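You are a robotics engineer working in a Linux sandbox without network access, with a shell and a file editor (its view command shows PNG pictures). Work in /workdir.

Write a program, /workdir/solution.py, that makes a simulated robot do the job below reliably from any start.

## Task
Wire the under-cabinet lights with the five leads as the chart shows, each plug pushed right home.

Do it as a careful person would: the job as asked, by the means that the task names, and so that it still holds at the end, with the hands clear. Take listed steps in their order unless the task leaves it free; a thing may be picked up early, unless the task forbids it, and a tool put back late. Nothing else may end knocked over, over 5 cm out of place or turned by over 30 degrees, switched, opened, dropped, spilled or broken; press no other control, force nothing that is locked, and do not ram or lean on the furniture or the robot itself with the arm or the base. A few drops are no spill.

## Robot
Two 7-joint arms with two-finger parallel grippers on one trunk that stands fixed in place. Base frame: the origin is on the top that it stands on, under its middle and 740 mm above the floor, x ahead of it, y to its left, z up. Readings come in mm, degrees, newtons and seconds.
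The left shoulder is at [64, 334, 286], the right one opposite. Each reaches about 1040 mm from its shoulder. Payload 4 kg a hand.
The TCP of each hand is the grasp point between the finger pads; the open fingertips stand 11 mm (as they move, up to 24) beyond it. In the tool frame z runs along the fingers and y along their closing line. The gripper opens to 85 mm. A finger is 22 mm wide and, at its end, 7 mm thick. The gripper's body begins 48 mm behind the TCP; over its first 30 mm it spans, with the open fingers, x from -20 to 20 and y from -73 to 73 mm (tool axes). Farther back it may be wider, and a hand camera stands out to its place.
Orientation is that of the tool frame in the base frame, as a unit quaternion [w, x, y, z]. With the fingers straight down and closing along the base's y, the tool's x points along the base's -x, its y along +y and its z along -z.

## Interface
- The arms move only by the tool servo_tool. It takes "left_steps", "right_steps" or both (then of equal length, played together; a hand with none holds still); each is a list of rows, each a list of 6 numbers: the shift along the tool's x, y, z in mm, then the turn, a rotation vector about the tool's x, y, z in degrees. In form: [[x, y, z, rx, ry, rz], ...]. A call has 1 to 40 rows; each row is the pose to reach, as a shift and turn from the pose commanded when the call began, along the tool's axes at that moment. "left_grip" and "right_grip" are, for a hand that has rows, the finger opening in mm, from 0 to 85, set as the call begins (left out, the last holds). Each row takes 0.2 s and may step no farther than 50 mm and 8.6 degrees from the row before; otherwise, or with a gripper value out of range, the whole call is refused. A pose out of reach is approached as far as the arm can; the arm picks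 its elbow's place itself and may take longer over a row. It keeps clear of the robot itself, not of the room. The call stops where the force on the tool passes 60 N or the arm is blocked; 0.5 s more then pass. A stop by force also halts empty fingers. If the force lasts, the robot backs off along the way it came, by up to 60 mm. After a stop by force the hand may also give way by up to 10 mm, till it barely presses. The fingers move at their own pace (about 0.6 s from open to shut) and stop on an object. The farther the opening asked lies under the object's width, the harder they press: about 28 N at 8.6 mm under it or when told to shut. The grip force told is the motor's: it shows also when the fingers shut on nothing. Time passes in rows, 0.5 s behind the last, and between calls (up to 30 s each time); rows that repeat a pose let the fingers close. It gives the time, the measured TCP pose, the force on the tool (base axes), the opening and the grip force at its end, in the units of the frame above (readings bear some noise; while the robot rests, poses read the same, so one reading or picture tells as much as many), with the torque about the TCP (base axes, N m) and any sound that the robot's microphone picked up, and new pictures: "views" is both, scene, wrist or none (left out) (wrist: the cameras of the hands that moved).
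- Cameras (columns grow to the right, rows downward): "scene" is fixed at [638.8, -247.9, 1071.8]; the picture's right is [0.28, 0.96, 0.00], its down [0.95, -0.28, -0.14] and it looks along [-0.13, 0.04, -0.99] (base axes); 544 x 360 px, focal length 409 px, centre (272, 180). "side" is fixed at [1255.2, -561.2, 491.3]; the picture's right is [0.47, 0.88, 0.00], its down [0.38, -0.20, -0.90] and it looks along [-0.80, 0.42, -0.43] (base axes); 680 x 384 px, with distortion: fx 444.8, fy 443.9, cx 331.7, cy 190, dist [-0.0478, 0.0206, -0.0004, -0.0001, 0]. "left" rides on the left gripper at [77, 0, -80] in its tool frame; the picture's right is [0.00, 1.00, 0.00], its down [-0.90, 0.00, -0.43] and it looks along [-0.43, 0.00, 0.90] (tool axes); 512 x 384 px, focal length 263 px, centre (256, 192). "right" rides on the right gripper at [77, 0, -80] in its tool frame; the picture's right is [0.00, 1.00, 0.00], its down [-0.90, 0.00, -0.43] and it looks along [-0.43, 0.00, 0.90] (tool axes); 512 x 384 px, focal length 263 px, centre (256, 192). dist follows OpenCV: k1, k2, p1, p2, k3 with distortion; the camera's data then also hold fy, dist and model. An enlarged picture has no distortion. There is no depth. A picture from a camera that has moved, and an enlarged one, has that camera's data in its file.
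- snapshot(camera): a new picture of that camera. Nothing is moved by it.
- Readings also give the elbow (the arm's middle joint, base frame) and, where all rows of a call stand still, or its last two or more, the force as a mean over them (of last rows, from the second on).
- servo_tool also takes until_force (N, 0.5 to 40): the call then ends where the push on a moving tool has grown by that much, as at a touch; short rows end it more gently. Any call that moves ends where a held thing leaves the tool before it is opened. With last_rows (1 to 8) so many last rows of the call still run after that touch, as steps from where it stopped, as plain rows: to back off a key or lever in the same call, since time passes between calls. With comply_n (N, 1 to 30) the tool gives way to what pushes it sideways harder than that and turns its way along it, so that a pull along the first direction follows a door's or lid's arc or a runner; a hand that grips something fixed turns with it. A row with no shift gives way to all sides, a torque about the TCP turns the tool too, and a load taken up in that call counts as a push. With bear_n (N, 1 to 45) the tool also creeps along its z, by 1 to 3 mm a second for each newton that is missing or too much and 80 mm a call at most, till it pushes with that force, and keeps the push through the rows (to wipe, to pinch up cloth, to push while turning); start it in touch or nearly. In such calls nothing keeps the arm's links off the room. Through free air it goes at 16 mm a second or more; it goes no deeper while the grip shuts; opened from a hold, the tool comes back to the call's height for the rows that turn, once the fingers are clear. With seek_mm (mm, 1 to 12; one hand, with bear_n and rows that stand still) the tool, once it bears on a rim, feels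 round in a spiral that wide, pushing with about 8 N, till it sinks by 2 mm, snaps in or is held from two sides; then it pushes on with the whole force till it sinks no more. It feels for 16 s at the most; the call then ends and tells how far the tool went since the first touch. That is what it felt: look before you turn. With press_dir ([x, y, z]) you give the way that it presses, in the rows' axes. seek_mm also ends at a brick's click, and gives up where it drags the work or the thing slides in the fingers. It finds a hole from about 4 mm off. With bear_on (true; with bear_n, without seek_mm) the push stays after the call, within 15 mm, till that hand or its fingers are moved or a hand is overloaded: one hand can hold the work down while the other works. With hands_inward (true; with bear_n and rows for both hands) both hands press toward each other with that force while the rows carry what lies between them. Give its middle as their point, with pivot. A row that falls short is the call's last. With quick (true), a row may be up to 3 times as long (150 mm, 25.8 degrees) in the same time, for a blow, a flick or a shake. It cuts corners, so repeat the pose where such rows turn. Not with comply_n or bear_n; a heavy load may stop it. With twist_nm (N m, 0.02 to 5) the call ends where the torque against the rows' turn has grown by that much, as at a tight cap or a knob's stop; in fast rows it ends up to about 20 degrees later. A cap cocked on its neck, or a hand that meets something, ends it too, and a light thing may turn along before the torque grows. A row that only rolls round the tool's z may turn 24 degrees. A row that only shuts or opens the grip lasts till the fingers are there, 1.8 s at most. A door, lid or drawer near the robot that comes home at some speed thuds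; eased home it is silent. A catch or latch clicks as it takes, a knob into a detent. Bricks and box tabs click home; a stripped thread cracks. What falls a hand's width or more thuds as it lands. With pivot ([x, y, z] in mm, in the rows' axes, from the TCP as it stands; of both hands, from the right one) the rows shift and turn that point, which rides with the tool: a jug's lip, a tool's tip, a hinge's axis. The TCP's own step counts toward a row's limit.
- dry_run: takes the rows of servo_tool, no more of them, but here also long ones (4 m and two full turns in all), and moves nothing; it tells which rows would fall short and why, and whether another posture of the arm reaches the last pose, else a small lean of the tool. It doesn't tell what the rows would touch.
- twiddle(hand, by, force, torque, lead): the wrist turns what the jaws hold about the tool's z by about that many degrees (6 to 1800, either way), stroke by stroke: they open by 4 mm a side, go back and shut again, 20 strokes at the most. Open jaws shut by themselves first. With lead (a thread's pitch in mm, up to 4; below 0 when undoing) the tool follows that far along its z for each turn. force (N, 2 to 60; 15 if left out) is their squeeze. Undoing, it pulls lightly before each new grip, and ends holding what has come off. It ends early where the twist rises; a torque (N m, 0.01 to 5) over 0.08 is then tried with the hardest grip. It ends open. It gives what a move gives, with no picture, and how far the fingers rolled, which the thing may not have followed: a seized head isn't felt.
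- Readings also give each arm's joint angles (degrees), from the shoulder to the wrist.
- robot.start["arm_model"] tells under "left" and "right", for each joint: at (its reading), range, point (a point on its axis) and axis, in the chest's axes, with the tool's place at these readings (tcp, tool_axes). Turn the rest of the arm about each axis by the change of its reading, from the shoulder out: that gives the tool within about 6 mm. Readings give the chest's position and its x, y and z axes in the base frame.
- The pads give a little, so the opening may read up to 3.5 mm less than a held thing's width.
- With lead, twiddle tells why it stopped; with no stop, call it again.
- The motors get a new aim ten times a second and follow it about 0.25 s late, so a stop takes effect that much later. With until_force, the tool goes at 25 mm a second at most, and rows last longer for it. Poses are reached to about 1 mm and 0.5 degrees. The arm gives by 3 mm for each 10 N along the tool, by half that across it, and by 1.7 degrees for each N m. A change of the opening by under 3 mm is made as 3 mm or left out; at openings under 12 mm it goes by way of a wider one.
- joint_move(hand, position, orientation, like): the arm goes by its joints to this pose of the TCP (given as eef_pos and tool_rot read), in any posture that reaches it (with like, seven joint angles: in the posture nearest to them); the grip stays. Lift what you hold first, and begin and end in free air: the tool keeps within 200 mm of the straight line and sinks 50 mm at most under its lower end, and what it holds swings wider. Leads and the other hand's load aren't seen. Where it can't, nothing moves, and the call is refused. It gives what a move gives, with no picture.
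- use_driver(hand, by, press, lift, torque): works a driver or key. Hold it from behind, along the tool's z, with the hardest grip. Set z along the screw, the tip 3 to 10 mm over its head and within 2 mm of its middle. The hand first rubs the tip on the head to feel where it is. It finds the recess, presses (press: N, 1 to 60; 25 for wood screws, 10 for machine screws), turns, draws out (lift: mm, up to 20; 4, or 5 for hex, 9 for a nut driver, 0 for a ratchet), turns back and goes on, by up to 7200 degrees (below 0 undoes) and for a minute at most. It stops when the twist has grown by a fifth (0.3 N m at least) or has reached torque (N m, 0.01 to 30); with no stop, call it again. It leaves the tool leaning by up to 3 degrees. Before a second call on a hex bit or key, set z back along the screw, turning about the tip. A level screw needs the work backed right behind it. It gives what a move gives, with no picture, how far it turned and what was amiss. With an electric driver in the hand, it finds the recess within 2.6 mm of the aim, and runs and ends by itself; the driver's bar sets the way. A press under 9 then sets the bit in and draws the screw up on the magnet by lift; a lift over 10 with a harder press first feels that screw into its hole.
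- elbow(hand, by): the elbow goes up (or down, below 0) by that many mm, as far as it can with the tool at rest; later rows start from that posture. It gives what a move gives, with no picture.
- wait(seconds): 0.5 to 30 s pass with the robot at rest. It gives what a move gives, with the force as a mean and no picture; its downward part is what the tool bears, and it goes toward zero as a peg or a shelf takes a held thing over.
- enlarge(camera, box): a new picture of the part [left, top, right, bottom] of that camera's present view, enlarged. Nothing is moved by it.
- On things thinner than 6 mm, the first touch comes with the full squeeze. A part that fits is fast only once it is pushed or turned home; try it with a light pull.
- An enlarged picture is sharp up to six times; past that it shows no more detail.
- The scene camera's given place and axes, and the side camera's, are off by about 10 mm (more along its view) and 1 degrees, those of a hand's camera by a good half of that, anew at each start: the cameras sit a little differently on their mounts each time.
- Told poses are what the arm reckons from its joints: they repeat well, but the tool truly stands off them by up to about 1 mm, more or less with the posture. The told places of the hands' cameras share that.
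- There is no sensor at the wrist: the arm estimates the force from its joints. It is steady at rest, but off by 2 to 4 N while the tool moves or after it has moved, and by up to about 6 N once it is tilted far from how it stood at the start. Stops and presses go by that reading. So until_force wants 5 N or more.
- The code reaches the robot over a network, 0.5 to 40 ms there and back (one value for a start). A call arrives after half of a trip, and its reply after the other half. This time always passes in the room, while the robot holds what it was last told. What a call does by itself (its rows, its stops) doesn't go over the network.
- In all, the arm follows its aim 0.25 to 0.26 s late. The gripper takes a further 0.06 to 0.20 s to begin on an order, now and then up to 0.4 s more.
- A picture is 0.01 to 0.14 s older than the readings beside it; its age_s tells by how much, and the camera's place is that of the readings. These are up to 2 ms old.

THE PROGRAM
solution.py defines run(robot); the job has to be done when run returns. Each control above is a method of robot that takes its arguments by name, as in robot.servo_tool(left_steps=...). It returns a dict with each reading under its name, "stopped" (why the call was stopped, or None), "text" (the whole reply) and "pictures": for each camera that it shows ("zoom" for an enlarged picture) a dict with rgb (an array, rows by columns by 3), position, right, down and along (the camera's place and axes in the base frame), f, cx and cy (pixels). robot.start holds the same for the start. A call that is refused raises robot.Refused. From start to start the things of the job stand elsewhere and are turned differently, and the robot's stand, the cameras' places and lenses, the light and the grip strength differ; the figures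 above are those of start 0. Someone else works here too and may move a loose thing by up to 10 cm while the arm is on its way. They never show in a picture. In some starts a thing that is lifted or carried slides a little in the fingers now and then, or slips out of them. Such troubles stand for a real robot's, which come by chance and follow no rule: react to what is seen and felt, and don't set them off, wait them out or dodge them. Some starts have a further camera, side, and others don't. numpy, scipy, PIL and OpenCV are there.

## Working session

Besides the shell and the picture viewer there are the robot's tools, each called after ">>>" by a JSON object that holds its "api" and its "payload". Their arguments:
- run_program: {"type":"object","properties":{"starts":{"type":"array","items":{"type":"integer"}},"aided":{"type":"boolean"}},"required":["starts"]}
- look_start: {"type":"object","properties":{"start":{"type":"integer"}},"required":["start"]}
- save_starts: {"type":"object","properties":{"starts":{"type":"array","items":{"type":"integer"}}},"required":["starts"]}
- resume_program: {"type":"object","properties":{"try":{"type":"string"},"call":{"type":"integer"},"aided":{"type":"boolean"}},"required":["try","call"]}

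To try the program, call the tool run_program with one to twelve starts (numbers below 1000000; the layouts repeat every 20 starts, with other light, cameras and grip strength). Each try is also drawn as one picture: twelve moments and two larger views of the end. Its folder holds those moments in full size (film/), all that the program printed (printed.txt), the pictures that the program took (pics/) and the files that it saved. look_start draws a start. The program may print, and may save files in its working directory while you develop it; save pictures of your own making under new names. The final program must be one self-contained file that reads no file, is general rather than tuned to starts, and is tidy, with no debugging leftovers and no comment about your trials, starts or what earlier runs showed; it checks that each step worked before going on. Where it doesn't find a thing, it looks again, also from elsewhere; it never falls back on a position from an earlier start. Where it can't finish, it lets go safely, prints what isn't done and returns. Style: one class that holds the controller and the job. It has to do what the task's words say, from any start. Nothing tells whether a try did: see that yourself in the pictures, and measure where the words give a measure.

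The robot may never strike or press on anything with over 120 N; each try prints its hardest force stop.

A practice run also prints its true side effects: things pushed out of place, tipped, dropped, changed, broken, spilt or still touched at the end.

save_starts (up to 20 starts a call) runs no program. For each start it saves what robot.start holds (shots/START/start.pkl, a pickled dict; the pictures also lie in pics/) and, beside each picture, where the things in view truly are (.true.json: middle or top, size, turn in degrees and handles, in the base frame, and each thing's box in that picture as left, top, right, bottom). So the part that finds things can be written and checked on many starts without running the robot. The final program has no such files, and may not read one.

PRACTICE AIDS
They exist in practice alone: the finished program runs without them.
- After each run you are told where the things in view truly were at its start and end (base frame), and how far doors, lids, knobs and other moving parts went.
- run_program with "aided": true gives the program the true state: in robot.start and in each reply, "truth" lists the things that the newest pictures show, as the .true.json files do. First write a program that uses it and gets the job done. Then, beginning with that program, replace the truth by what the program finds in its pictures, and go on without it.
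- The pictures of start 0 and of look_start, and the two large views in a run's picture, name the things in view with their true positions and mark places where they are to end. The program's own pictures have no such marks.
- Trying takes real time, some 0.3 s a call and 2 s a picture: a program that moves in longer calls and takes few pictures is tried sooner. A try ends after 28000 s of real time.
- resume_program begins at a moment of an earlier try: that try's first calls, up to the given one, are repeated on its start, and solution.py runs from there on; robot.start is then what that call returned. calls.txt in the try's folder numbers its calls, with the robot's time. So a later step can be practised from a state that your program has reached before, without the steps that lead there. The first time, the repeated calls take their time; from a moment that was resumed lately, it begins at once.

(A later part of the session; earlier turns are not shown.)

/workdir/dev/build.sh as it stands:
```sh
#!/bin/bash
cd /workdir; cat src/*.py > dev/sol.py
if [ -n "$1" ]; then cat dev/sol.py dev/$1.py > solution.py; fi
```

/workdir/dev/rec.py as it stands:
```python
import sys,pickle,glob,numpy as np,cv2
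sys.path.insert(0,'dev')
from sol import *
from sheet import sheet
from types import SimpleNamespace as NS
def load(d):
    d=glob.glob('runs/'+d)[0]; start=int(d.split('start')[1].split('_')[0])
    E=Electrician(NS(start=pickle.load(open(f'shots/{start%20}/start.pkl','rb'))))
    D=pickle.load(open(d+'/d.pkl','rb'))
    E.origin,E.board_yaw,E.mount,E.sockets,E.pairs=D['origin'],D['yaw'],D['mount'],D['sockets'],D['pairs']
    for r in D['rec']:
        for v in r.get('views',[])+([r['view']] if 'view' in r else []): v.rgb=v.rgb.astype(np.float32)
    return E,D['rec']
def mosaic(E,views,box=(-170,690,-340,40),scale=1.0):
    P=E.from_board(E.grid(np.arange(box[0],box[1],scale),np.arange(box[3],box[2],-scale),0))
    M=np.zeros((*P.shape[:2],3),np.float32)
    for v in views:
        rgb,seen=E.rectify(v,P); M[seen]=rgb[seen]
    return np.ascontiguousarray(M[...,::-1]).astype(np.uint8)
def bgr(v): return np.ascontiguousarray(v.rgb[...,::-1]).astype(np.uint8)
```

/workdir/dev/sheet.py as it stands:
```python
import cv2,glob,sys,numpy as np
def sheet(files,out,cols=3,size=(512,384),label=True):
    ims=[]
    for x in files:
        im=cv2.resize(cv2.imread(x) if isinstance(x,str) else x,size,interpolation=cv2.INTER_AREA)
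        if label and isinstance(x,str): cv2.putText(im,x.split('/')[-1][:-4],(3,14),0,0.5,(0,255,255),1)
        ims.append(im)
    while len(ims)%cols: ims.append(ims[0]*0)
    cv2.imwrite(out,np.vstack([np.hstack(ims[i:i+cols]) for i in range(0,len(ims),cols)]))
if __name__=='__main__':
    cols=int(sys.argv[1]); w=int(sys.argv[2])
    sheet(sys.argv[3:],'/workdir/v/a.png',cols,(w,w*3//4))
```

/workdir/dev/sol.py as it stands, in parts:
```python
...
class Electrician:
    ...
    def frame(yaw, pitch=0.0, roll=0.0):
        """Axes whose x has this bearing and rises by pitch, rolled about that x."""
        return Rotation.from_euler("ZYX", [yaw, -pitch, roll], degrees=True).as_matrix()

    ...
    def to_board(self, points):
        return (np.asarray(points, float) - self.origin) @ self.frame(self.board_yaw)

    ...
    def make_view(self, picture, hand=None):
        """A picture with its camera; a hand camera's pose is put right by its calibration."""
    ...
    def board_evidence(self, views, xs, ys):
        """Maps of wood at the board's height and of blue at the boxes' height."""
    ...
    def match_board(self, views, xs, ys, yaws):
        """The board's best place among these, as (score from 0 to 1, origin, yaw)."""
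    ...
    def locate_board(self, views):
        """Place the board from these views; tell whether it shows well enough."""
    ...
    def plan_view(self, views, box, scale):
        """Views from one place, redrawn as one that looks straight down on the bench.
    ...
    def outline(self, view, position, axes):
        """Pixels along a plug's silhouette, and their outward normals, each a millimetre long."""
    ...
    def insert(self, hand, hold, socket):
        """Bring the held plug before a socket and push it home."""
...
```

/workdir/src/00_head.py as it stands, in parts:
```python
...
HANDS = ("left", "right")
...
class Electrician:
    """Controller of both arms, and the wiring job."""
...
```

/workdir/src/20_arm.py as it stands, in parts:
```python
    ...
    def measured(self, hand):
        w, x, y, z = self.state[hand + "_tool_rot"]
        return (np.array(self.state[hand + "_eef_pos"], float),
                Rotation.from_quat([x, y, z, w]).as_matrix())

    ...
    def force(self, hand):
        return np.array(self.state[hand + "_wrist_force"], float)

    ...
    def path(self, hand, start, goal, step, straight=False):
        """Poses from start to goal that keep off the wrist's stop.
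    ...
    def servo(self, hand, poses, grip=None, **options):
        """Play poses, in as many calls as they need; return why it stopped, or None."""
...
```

```bash
cd /workdir; cat > dev/anom.py <<'E'
import sys,glob,re,numpy as np
for d in sorted(glob.glob('runs/'+sys.argv[1])):
    print('==',d); L=open(d+'/log.txt').read().split('\n'); last=None; ctx=''
    for l in L:
        show=False
        if l.startswith('HAND'):
            v=np.array(re.search(r'\[(.*?)\]',l).group(1).split(),float); w=l.split()
            show=abs(v[0])>2.5 or abs(v[1])>1.5 or abs(v[2])>1.3 or abs(float(w[-3])-90)>2 or abs(float(w[-5]))>2
        elif l.startswith('SURVEY'): show='False' in l or int(l.split('margin ')[1].split()[0])<12
        elif l.startswith(('SEEK','SETBACK','PUT','NOTE')): show=True
        elif l.startswith('PUSH'): show=not l.startswith(('PUSH 8','PUSH 20 True'))
        elif l.startswith(('HOVER','INSERT')): ctx=l[:75] if l.startswith('HOVER') else ctx+' > '+l
        elif '#' in l: show=('heard' in l and 'snap' not in l) or ('stopped' in l and ') F' not in l)
        if show:
            if ctx!=last: print(' ',ctx); last=ctx
            print('     ',l[:170] if '#' not in l else l[:12]+l[l.find("['"):][:200])
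E
python3 dev/anom.py '012_start4[0127]'
```

```text
== runs/012_start40
  HOVER 62 left black flip False most 2 [ 182. -122.    6.] -61 score 0.49 er
      HAND 66 grip true-model [5.4 0.7 0.5] dyaw 0 tilt 90 w 13.1
      HAND 68 lift true-model [ 5.  -0.3  0.2] dyaw 0 tilt 90 w 13.1
  HOVER 62 left black flip False most 2 [ 182. -122.    6.] -61 score 0.49 er > INSERT 3
      HAND 71 pre true-model [ 5.4  0.1 -0. ] dyaw 0 tilt 90 w 12.8
  HOVER 89 left red flip False most 2 [-50. -52.   6.] -6 score 0.95 err [ 0. > INSERT 1
      PUSH 20 False depth/side/up [ 5.6 -0.2  0.5] ang 0.6
      PUSH 22 False depth/side/up [6.1 0.1 1. ] ang 2.0
      PUSH 31 False depth/side/up [8.  0.6 1.9] ang 4.9
      PUSH 40 False depth/side/up [9.1 1.3 2.8] ang 8.4
      PUT [-30. -50.   6.]
      SETBACK the plug does not go home
  HOVER 125 left red flip False most 2 [-30. -50.   6.] 1 score 0.95 err [-0. > INSERT 1
      PUSH 20 False depth/side/up [6.3 0.  0.6] ang 2.0
      PUSH 22 False depth/side/up [7.  0.4 1.3] ang 4.2
      PUSH 31 False depth/side/up [8.  0.9 2.3] ang 6.9
      PUSH 40 False depth/side/up [9.5 1.5 3. ] ang 10.3
      PUT [ -0. -50.   6.]
      SETBACK the plug does not go home
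  HOVER 159 right red flip False most 2 [  0. -49.   6.] 0 score 0.94 err [ 0 > INSERT 1
      PUSH 20 False depth/side/up [ 6.3  0.  -0.2] ang 0.5
      PUSH 22 True depth/side/up [ 9.1 -0.2 -0.4] ang 0.2
  HOVER 338 right white flip True most 32 [ 473. -183.    6.] -97 score 0.64 
      HAND 342 grip true-model [3.5 0.6 0.5] dyaw -1 tilt 90 w 12.8
      HAND 344 lift true-model [ 3.9  0.2 -0.1] dyaw -1 tilt 90 w 12.8
      PUT [ 440. -140.    6.]
== runs/012_start41
  HOVER 113 left red flip False most 2 [-61. -78.   6.] 45 score 0.95 err [ 0 > INSERT 0
      PUSH 20 False depth/side/up [6.7 0.3 0.9] ang 1.9
      PUSH 22 False depth/side/up [7.5 0.7 1.8] ang 4.2
      PUSH 31 False depth/side/up [11.3  1.   4.8] ang 7.3
      PUSH 40 False depth/side/up [13.9  1.2  5.6] ang 10.0
      PUT [-50. -60.   6.]
      SETBACK the plug does not go home
  HOVER 148 left red flip False most 2 [-44. -51.   6.] 36 score 0.95 err [ 0 > INSERT 0
      PUSH 20 False depth/side/up [6.4 0.3 0.6] ang 1.8
      PUSH 22 False depth/side/up [7.1 0.4 1.7] ang 4.2
      PUSH 31 False depth/side/up [8.7 0.8 3. ] ang 6.9
      PUSH 40 False depth/side/up [13.5  1.1  5.1] ang 10.3
      PUT [-60. -50.   6.]
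      SETBACK the plug does not go home
  HOVER 183 left red flip False most 2 [-55. -45.   6.] 36 score 0.94 err [ 0 > INSERT 0
      PUSH 20 False depth/side/up [7.1 0.3 0.4] ang 1.0
      PUSH 22 False depth/side/up [7.8 0.4 0.9] ang 2.2
      PUSH 31 False depth/side/up [9.3 0.9 2.2] ang 5.3
         # 198 ser['stops so far: 1', 'stopped in row 24 (left hand): the arm was blocked (hand on something outside); the commanded pose is now the measured one']
      PUSH 40 False depth/side/up [14.   1.2  4.8] ang 9.4
      PUT [  0. -50.   6.]
      SETBACK the plug does not go home
  HOVER 217 right red flip False most 2 [ -0. -50.   6.] 17 score 0.94 err [- > INSERT 0
      PUSH 20 False depth/side/up [5.8 0.3 0.1] ang 0.7
      PUSH 22 True depth/side/up [9.  0.5 0.2] ang 0.1
  HOVER 293 right white flip False most 32 [ 534. -148.    6.] 24 score 0.79 
      PUT [ 440. -110.    6.]
  HOVER 314 right white flip False most 2 [ 440. -110.    6.] 2 score 0.89 er > INSERT 6
      HAND 323 pre true-model [ 0.3 -0.4  0. ] dyaw 0 tilt 93 w 12.9
      SURVEY 344 pairs ok False margin 12 min score 0.39
  HOVER 347 right white flip True most 32 [ 531. -117.    6.] -78 score 0.63 
      PUT [ 440. -100.    6.]
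      SETBACK not all plugs are to be seen
      SETBACK not all plugs are to be seen
      SETBACK not all plugs are to be seen
      SURVEY 470 pairs ok False margin 31 min score 0.4
  HOVER 473 right white flip False most 2 [442. -96.   6.] -46 score 0.86 err > INSERT 7
      SETBACK not all plugs are to be seen
      SURVEY 543 pairs ok False margin 9999 min score 0.39
      SETBACK the white plug is no longer where it was
== runs/012_start42
  HOVER 86 right white flip False most 2 [206. -78.   6.] 11 score 0.87 err [ > INSERT 8
      PUSH 20 False depth/side/up [ 6.4 -0.4  0.2] ang 0.9
      PUSH 22 True depth/side/up [ 9.5 -0.3  0.6] ang 1.7
  HOVER 137 right black flip False most 2 [ 66. -49.   6.] 17 score 0.95 err  > INSERT 3
      PUSH 20 False depth/side/up [ 6.1 -0.3 -0.1] ang 0.4
      PUSH 22 True depth/side/up [10.5 -0.3 -0.1] ang 0.1
  HOVER 216 left red flip False most 2 [ -34. -142.    6.] 74 score 0.95 err  > INSERT 0
      PUSH 20 False depth/side/up [6.8 0.4 0.8] ang 1.9
      PUSH 22 False depth/side/up [7.6 0.6 1.5] ang 3.8
      PUSH 31 False depth/side/up [8.6 1.  2.3] ang 6.6
      PUSH 40 False depth/side/up [10.2  1.6  3.3] ang 10.5
      PUT [ -40. -120.    6.]
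      SETBACK the plug does not go home
  HOVER 251 left red flip False most 2 [ -40. -115.    6.] 43 score 0.96 err  > INSERT 0
      PUSH 20 False depth/side/up [6.8 0.6 0.9] ang 2.1
      PUSH 22 False depth/side/up [7.7 0.8 1.8] ang 4.5
      PUSH 31 False depth/side/up [9.  1.3 2.5] ang 7.4
      PUSH 40 False depth/side/up [10.3  1.6  3.4] ang 11.2
      PUT [-30. -90.   6.]
      SETBACK the plug does not go home
  HOVER 286 left red flip False most 2 [-29. -86.   6.] 27 score 0.95 err [ 0 > INSERT 0
      PUSH 20 False depth/side/up [3.5 0.2 0.9] ang 1.8
      PUSH 22 False depth/side/up [4.9 0.4 1.2] ang 3.7
      PUSH 31 False depth/side/up [7.6 1.1 2. ] ang 6.6
      PUSH 40 False depth/side/up [10.7  1.5  4.1] ang 12.1
      PUT [-30. -70.   6.]
      SETBACK the plug does not go home
  HOVER 321 left red flip False most 2 [-29. -68.   6.] 17 score 0.96 err [ 0 > INSERT 0
      PUSH 20 False depth/side/up [6.9 0.2 0.9] ang 1.8
      PUSH 22 False depth/side/up [7.7 0.8 1.3] ang 3.9
      PUSH 31 False depth/side/up [8.6 1.1 2.2] ang 6.4
      PUSH 40 False depth/side/up [10.6  1.5  3.3] ang 11.2
      PUT [-20. -50.   6.]
      SETBACK the plug does not go home
  HOVER 355 right red flip False most 2 [-19. -48.   6.] 3 score 0.96 err [ 0 > INSERT 0
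      PUSH 20 False depth/side/up [ 8.7 -0.2 -0.1] ang 0.2
      PUSH 22 True depth/side/up [10.3 -0.2  0. ] ang 0.5
  HOVER 381 right white flip False most 32 [ 494. -128.    6.] -5 score 0.87 
      PUT [ 440. -110.    6.]
  HOVER 427 right white flip True most 32 [ 489. -123.    6.] -75 score 0.63 
      PUT [440. -90.   6.]
         # 438 ser['heard: thud']
  HOVER 449 right white flip False most 2 [419. -78.   6.] -41 score 0.79 err
      HAND 453 grip true-model [-1.8 -0.3  1.5] dyaw -1 tilt 85 w 13.3
      HAND 455 lift true-model [-0.7 -0.5  1.4] dyaw -1 tilt 85 w 13.3
  HOVER 449 right white flip False most 2 [419. -78.   6.] -41 score 0.79 err > INSERT 9
         # 457 ser['stops so far: 1', 'stopped in row 2 (right hand): the arm was blocked; the commanded pose is now the measured one']
      PUT [ 440. -100.    6.]
         # 462 ser['heard: pop', 'stops so far: 1', 'stopped in row 9 (right hand) F']
      SETBACK the right arm stopped in row 2 (right hand): the arm was blocked; the commanded pose is now the measured one
  HOVER 477 right white flip False most 2 [ 441. -100.    6.] -40 score 0.68 
      SETBACK the fingers shut on 2 mm, not on a plug
      SURVEY 490 pairs ok False margin 9999 min score 0.78
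  HOVER 493 right white flip False most 32 [473. -68.   6.] -45 score 0.88 er
      HAND 497 grip true-model [-2.   0.3  2.5] dyaw -1 tilt 101 w 13.3
      HAND 499 lift true-model [-1.4 -0.3  1.8] dyaw 0 tilt 101 w 13.3
      PUT [430. -50.   6.]
== runs/012_start47
  HOVER 86 left red flip False most 2 [  30. -147.    6.] 22 score 0.95 err [ > INSERT 1
      PUSH 20 False depth/side/up [6.7 0.2 0.2] ang 0.5
      PUSH 22 True depth/side/up [9.7 0.2 0.3] ang 0.8
  HOVER 113 left red flip True most 32 [ -28. -156.    6.] 81 score 0.77 err 
      PUT [ -20. -120.    6.]
  HOVER 185 left white flip False most 2 [251. -79.   6.] 33 score 0.78 err [ > INSERT 6
      PUSH 20 False depth/side/up [ 5.1  0.3 -0.1] ang 0.6
      PUSH 22 True depth/side/up [ 9.9 -0.2 -0.2] ang 0.9
  HOVER 212 right white flip False most 2 [ 395. -100.    6.] 19 score 0.85 e > INSERT 4
      PUSH 20 False depth/side/up [ 5.7 -0.1  0.8] ang 1.7
      PUSH 22 False depth/side/up [ 6.4 -0.6  1.2] ang 3.7
      PUSH 31 False depth/side/up [ 7.4 -0.9  1.9] ang 6.3
      PUSH 40 False depth/side/up [ 8.3 -1.8  2.6] ang 9.4
      PUT [260. -50.   6.]
      SETBACK the plug does not go home
```

```bash
cd /workdir; grep -A22 "^HOVER 216" runs/012_start42/log.txt | cut -c1-170; sed -n '224,228p' runs/012_start42/calls.txt
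cat > dev/x_push.py <<'E'

def run(robot):
    E=Electrician.__new__(Electrician); E.robot=robot; E.state=robot.start; E.sounds=[]
    E.command={h:E.measured(h) for h in HANDS}; h='left'; inward=np.array([0,1.,0])
    P0,R0=E.measured(h); j0=np.array(E.state[h+'_joint angles']); print(P0,j0)
    def rep(tag):
        P,R=E.measured(h); T=[t for t in robot.snapshot(camera=h).get('truth',[]) if t['name']=='red plug' and t['centre'][2]>20]
        print(tag,(P-P0).round(1),Rotation.from_matrix(R@R0.T).as_rotvec(degrees=True).round(1),'F',E.force(h),E.state[h+'_wrist_torque'],'dj',(np.array(E.state[h+'_joint angles'])-j0).round(1),E.sounds,[(t['centre'],t['tilt'],t['yaw']) for t in T],(E.state['stopped'] or '')[:60])
    for d in (10,14,18,22,26,30,34,38,42):
        c=E.command[h][0]; g=P0+d*inward
        E.servo(h,[(c+(g-c)*t,R0) for t in (.25,.5,.75,1,1,1)]); rep(d)
        if E.sounds or E.state['stopped']: break
E
dev/build.sh x_push
```

```text
HOVER 216 left red flip False most 2 [ -34. -142.    6.] 74 score 0.95 err [ 0.3  0.2 -0.5] 0 tilt 90 clutter 4
   # 217 servo left 2 {} [269.1, -251.9, 87.8] [-1.0, -1.0, -0.2] 22.8 []
   # 218 servo left 14 {'until_force': 10} [268.2, -251.8, 26.4] [-0.7, -2.3, 1.7] 22.8 []
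   # 219 servo left 4 {'left_grip': 0.0} [269.0, -252.6, 26.8] [-1.2, -2.6, 3.0] 12.8 []
HAND 220 grip true-model [-0.3  0.2  0.5] dyaw 0 tilt 90 w 12.8
   # 221 servo left 5 {} [268.8, -252.5, 73.8] [-1.3, -2.5, -0.8] 12.8 []
HAND 222 lift true-model [-0.3 -0.7  0.5] dyaw 0 tilt 90 w 12.8
INSERT 0
   # 223 servo left 11 {} [300.7, -149.1, 74.6] [0.1, -2.5, -0.1] 13.3 []
   # 224 servo left 7 {} [300.1, -139.2, 53.0] [-1.4, -2.2, -0.9] 13.3 []
HAND 225 pre true-model [-0.2  0.1  0.3] dyaw 1 tilt 90 w 13.3
   # 226 servo left 2 {} [300.0, -139.3, 52.9] [-1.4, -1.9, -1.1] 13.3 []
   # 227 servo left 12 {'until_force': 8} [300.4, -132.9, 54.1] [-1.2, -2.5, -1.2] 13.3 ['stopped in row 7 (left hand) F']
PUSH 8 False depth/side/up [ 2.8 -0.2  0.9] ang 0.5
   # 228 servo left 17 {'until_force': 20} [299.8, -128.9, 54.0] [-1.8, -0.7, -1.0] 13.3 ['stopped in row 10 (left hand) F']
PUSH 20 False depth/side/up [6.8 0.4 0.8] ang 1.9
   # 229 servo left 17 {'until_force': 22} [299.6, -128.1, 54.7] [-1.2, -1.2, -1.3] 12.8 ['stopped in row 8 (left hand) F']
PUSH 22 False depth/side/up [7.6 0.6 1.5] ang 3.8
   # 230 servo left 20 {'until_force': 31} [299.2, -127.1, 55.5] [-1.2, -2.6, -1.4] 12.8 ['stopped in row 11 (left hand) F']
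PUSH 31 False depth/side/up [8.6 1.  2.3] ang 6.6
   # 231 servo left 24 {'until_force': 40} [298.6, -125.5, 56.5] [-0.9, -3.4, 0.1] 12.8 ['stopped in row 16 (left hand) F']
PUSH 40 False depth/side/up [10.2  1.6  3.3] ang 10.5
   # 232 servo left 7 {} [298.4, -147.6, 57.0] [-2.6, -0.4, 1.1] 12.8 []
224 278.5 s servo_tool
225 278.5 s enlarge
226 279.4 s servo_tool
227 281.4 s servo_tool
228 283.9 s servo_tool
```

>>> {"api": "resume_program", "payload": {"try": "012_start42", "call": 226, "aided": true}}

```text
start 42: the program ran to its end; ended at 288 s after 10 calls; force stops 0; side effects: ul plug0a is still touched; picture: runs/013_start42/film.png
truly, at the start (base frame, mm): red lead middle [331.0, -333.0, 3.0]; red plug middle [272.0, -263.0, 7.0], turned 23.0 degrees; red plug middle [320.0, -242.0, 7.0], turned 23.0 degrees; black lead middle [367.0, -251.0, 3.0]; black plug middle [316.0, -175.0, 7.0], turned 17.0 degrees; black plug middle [366.0, -160.0, 7.0], turned 17.0 degrees; white lead middle [502.0, -292.0, 3.0]; white plug middle [456.0, -199.0, 7.0], turned 12.0 degrees; white plug middle [507.0, -189.0, 7.0], turned 12.0 degrees; white lead middle [628.0, -262.0, 3.0]; white plug middle [642.0, -159.0, 7.0], turned -23.0 degrees; white plug middle [690.0, -179.0, 7.0], turned -23.0 degrees; white lead middle [812.0, -341.0, 3.0]; white plug middle [794.0, -239.0, 7.0], turned -5.0 degrees; white plug middle [846.0, -243.0, 7.0], turned -5.0 degrees; wiring chart middle [563.0, 298.0, 133.0], turned -4.0 degrees
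truly, at the end (base frame, mm): red lead middle [332.0, -208.0, 19.0]; red plug middle [300.0, -122.0, 34.0], turned 0.0 degrees; red plug middle [365.0, -122.0, 33.0], turned 0.0 degrees; black lead middle [438.0, -208.0, 18.0]; black plug middle [409.0, -122.0, 33.0], turned 0.0 degrees; black plug middle [466.0, -122.0, 33.0], turned 0.0 degrees; white lead middle [615.0, -207.0, 22.0]; white plug middle [506.0, -122.0, 33.0], turned 0.0 degrees; white plug middle [725.0, -124.0, 33.0], turned -1.0 degrees; white lead middle [632.0, -221.0, 17.0]; white plug middle [596.0, -122.0, 33.0], turned 0.0 degrees; white plug middle [665.0, -123.0, 33.0], turned 0.0 degrees; white lead middle [812.0, -341.0, 3.0]; white plug middle [794.0, -239.0, 7.0], turned -5.0 degrees; white plug middle [846.0, -243.0, 7.0], turned -5.0 degrees
[ 300.  -139.1   52.8] [61.3 45.8 -2.7 88.   3.  46.5 24.4]
10 [0.3 6.5 1.4] [-0.6 -0.  -0.2] F [-1.6 -8.2 -3.1] [0.01, -0.45, -0.09] dj [-0.7 -1.  -0.3  2.   0.1 -1.6  0.5] [] [([300.0, -130.0, 34.0], 89, 1.0), ([365.0, -122.0, 33.0], 90, 0.0)] 
14 [0.2 6.7 1.6] [-1.3 -0.2 -0.2] F [ -1.2 -13.8  -5.5] [-0.17, -0.5, -0.1] dj [-0.9 -1.3 -0.5  2.6  0.  -2.5  0.7] [] [([300.0, -130.0, 34.0], 89, 0.0), ([365.0, -122.0, 33.0], 90, 0.0)] 
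18 [0.  6.9 1.7] [-1.7 -0.1 -0.7] F [ -1.1 -18.5  -7.6] [-0.47, -0.62, -0.15] dj [-1.3 -1.5 -0.8  3.2  0.  -3.2  1.2] [] [([300.0, -130.0, 34.0], 88, 0.0), ([365.0, -122.0, 33.0], 90, 0.0)] 
22 [-0.2 10.   1.2] [-1.9 -0.2 -0.7] F [ -0.5 -21.5 -10.3] [-0.46, -0.49, -0.09] dj [-1.6 -1.9 -0.9  4.1 -0.1 -4.   1.5] [] [([300.0, -127.0, 34.0], 88, 0.0), ([365.0, -122.0, 33.0], 90, 0.0)] 
26 [ 0.1 14.1  1.2] [-1.8 -0.2 -0.5] F [ -0.1 -21.9 -10.8] [-0.44, -0.4, -0.09] dj [-1.7 -2.1 -0.9  4.7  0.  -4.2  1.4] ['heard: snap'] [([300.0, -122.0, 34.0], 88, 0.0), ([365.0, -122.0, 33.0], 90, 0.0)]
```

```bash
cd /workdir; ls runs/012_start45/pics/*left.png | wc -l; cut -c1-150 runs/012_start45/log.txt | tail -9; python3 - <<'E'
import sys; sys.path.insert(0,'dev')
from rec import *
f=sorted(glob.glob('runs/012_start45/pics/*left.png'))[1:4]
E,R=load('012_start40'); h=[r for r in R if r['kind']=='hover' and r['n']==62][0]
top=np.hstack([cv2.resize(x,(400,300),interpolation=cv2.INTER_AREA) for x in [cv2.imread(x) for x in f]+[bgr(h['view'])]])
ims=[]
for d,n in (('012_start41',344),('012_start41',369),('012_start42',446),('012_start43',300)):
    E,R=load(d); S=[r for r in R if r['kind']=='survey']; r=min(S,key=lambda r:abs(r['n']-n)); print(d,r['n'])
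    ims.append(mosaic(E,r['views'],(80,640,-230,36),0.7))
cv2.imwrite('v/a.png',np.vstack([top,np.hstack(ims[:2]),np.hstack(ims[2:])]))
E
```

```text
7
   # 2 servo right 24 {'right_grip': 23.0} [513.2, -208.1, 356.9] [-1.3, 0.1, 0.2] 22.8 []
   # 3 servo right 16 {'right_grip': 23.0} [542.9, -67.4, 361.2] [0.5, 0.0, 0.3] 22.8 []
   # 5 servo right 23 {} [224.7, -615.8, 430.3] [0.8, 0.4, -0.6] 22.8 []
   # 6 servo left 13 {'left_grip': 23.0} [533.7, -108.9, 114.5] [0.5, -0.4, 0.4] 22.8 []
   # 8 servo left 8 {'left_grip': 23.0} [620.7, -112.1, 147.1] [-0.4, -0.6, -0.2] 22.8 []
   # 10 servo left 13 {'left_grip': 23.0} [454.3, -118.6, 141.4] [1.3, -2.0, 0.4] 22.8 []
   # 12 servo left 11 {'left_grip': 23.0} [360.6, -128.0, 115.3] [1.3, -1.1, 0.7] 22.8 []
   # 14 servo left 9 {'left_grip': 23.0} [400.8, -108.7, 109.6] [1.4, -0.3, 0.4] 22.8 []
   # 16 servo left 12 {'left_grip': 23.0} [498.7, -123.2, 123.8] [1.5, -0.4, 0.7] 22.8 []
012_start41 344
012_start41 366
012_start42 446
012_start43 305
```

View /workdir/v/a.png

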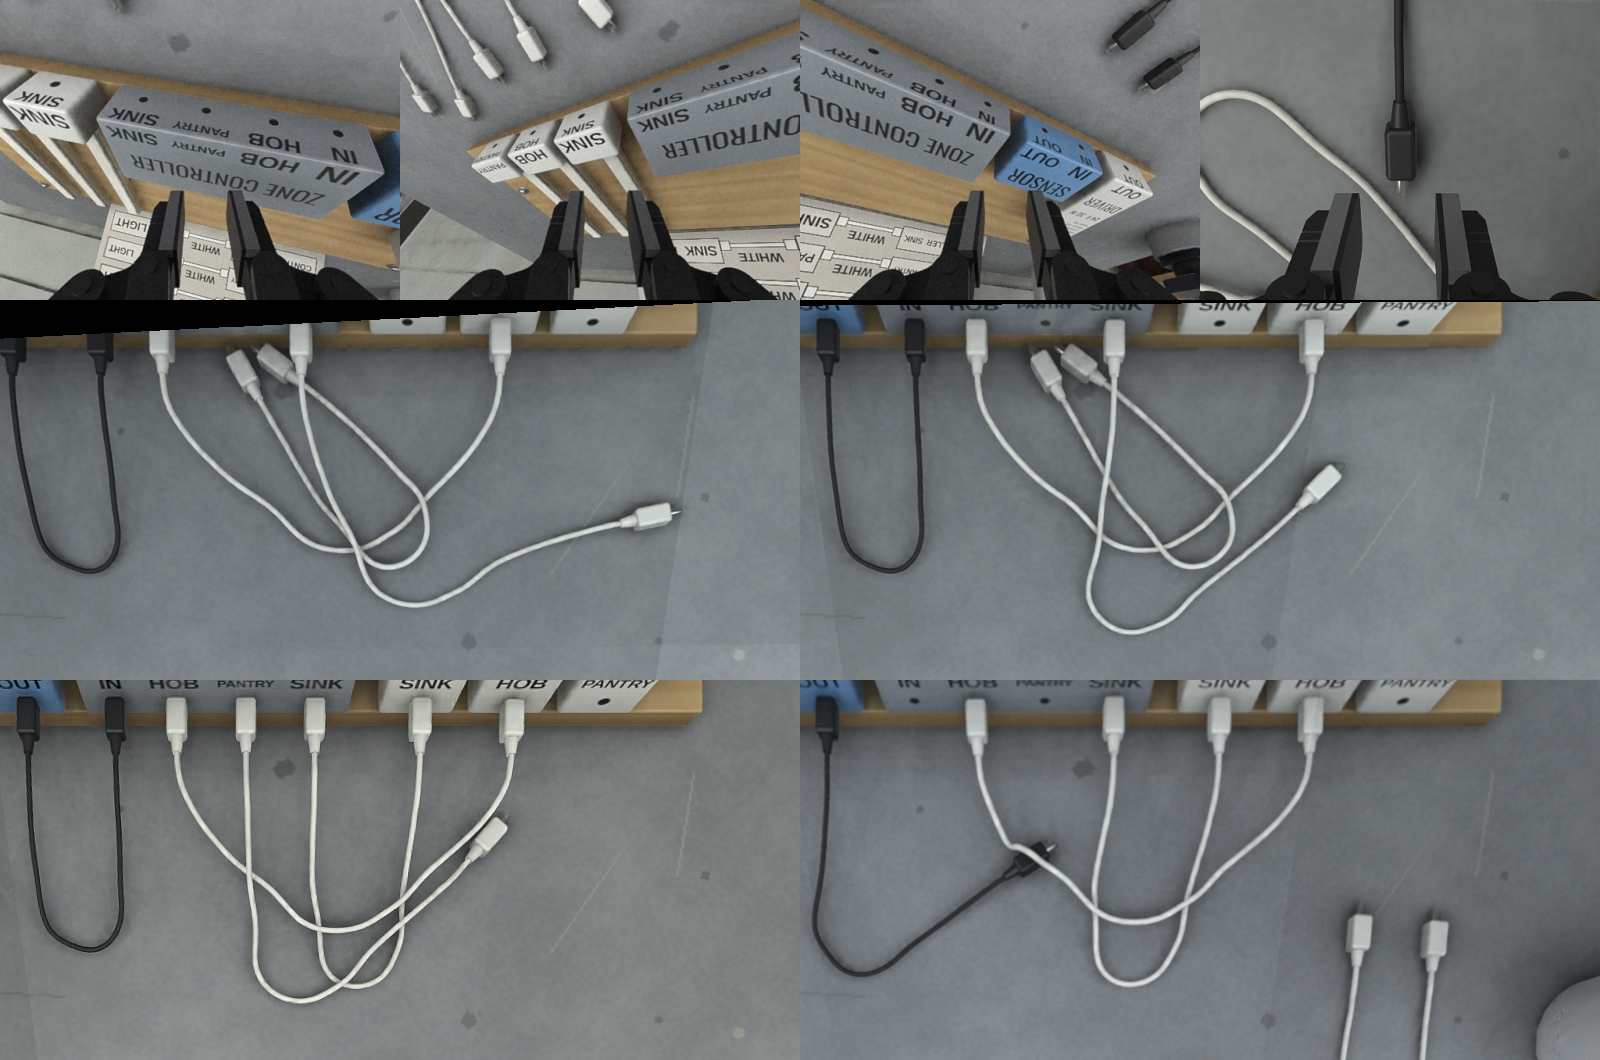

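```bash
cd /workdir; cat > dev/t45.py <<'E'
from rec import *
import json
def pic(f):
    j=json.load(open(f[:-4]+'.json')); j['rgb']=cv2.imread(f)[...,::-1]; return j
E,R=load('012_start45'); print(E.origin,E.board_yaw,E.mount)
d='runs/012_start45/pics/'
P={n:pic(d+f'000_{n}.png') for n in ('scene','left','right')}; print(P['scene'].keys())
for k in P.values():
    if 'cx' not in k: k.update(k.get('camera',{}))
V=[E.make_view(P[n]) for n in P]
xs,ys=np.arange(-200.0, 1201, 10),np.arange(-800.0, 801, 10)
print(E.match_board(V,xs,ys,range(0,360,4))); print(E.locate_board(V),E.origin,E.board_yaw)
f=sorted(glob.glob(d+'*right.png'))[1]; v=E.make_view(pic(f)); print(f,E.locate_board([v]),E.origin,E.board_yaw)
w,b=E.board_evidence([v],np.arange(100,1000,2.),np.arange(-300,300,2.))
a=np.hstack([cv2.resize(cv2.imread(f),(400,300)),(np.dstack([b,w*0,w])*255).astype(np.uint8)[::-1]])
E,R=load('012_start40'); h=[r for r in R if r['kind']=='hover' and r['n']==62][0]
u,v,_=E.to_board(h['plug'][1]); plan=E.plan_view([h['view']],(u-50,u+50,v-50,v+50),1/3)
t=np.dstack([plan.tint['black']*255]*3).astype(np.uint8); t[~plan.shown]=(80,0,0)
for p in E.outline(plan,h['plug'][1],E.frame(h['plug'][2]))[0]: cv2.circle(t,tuple(np.round(p).astype(int)),1,(0,0,255))
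cv2.imwrite('v/a.png',np.hstack([a,t[:300,:300],mosaic(E,[h['view']],(u-50,u+50,v-50,v+50),1/3)[:300,:300]]))
E
python3 dev/t45.py
```

```text
[ 303.18741114 -114.13286081    0.        ] 0.5 {'left': array([0., 0., 0., 0., 0., 0.]), 'right': array([0., 0., 0., 0., 0., 0.])}
dict_keys(['position', 'right', 'down', 'along', 'f', 'cx', 'cy', 'age_s', 'rgb'])
(0.61516273021698, array([ 295., -115.,    0.]), 0.0)
True [ 298.6178434  -112.36709121    0.        ] 1.5
runs/012_start45/pics/005_right.png True [ 303.18741114 -114.13286081    0.        ] 0.5
```

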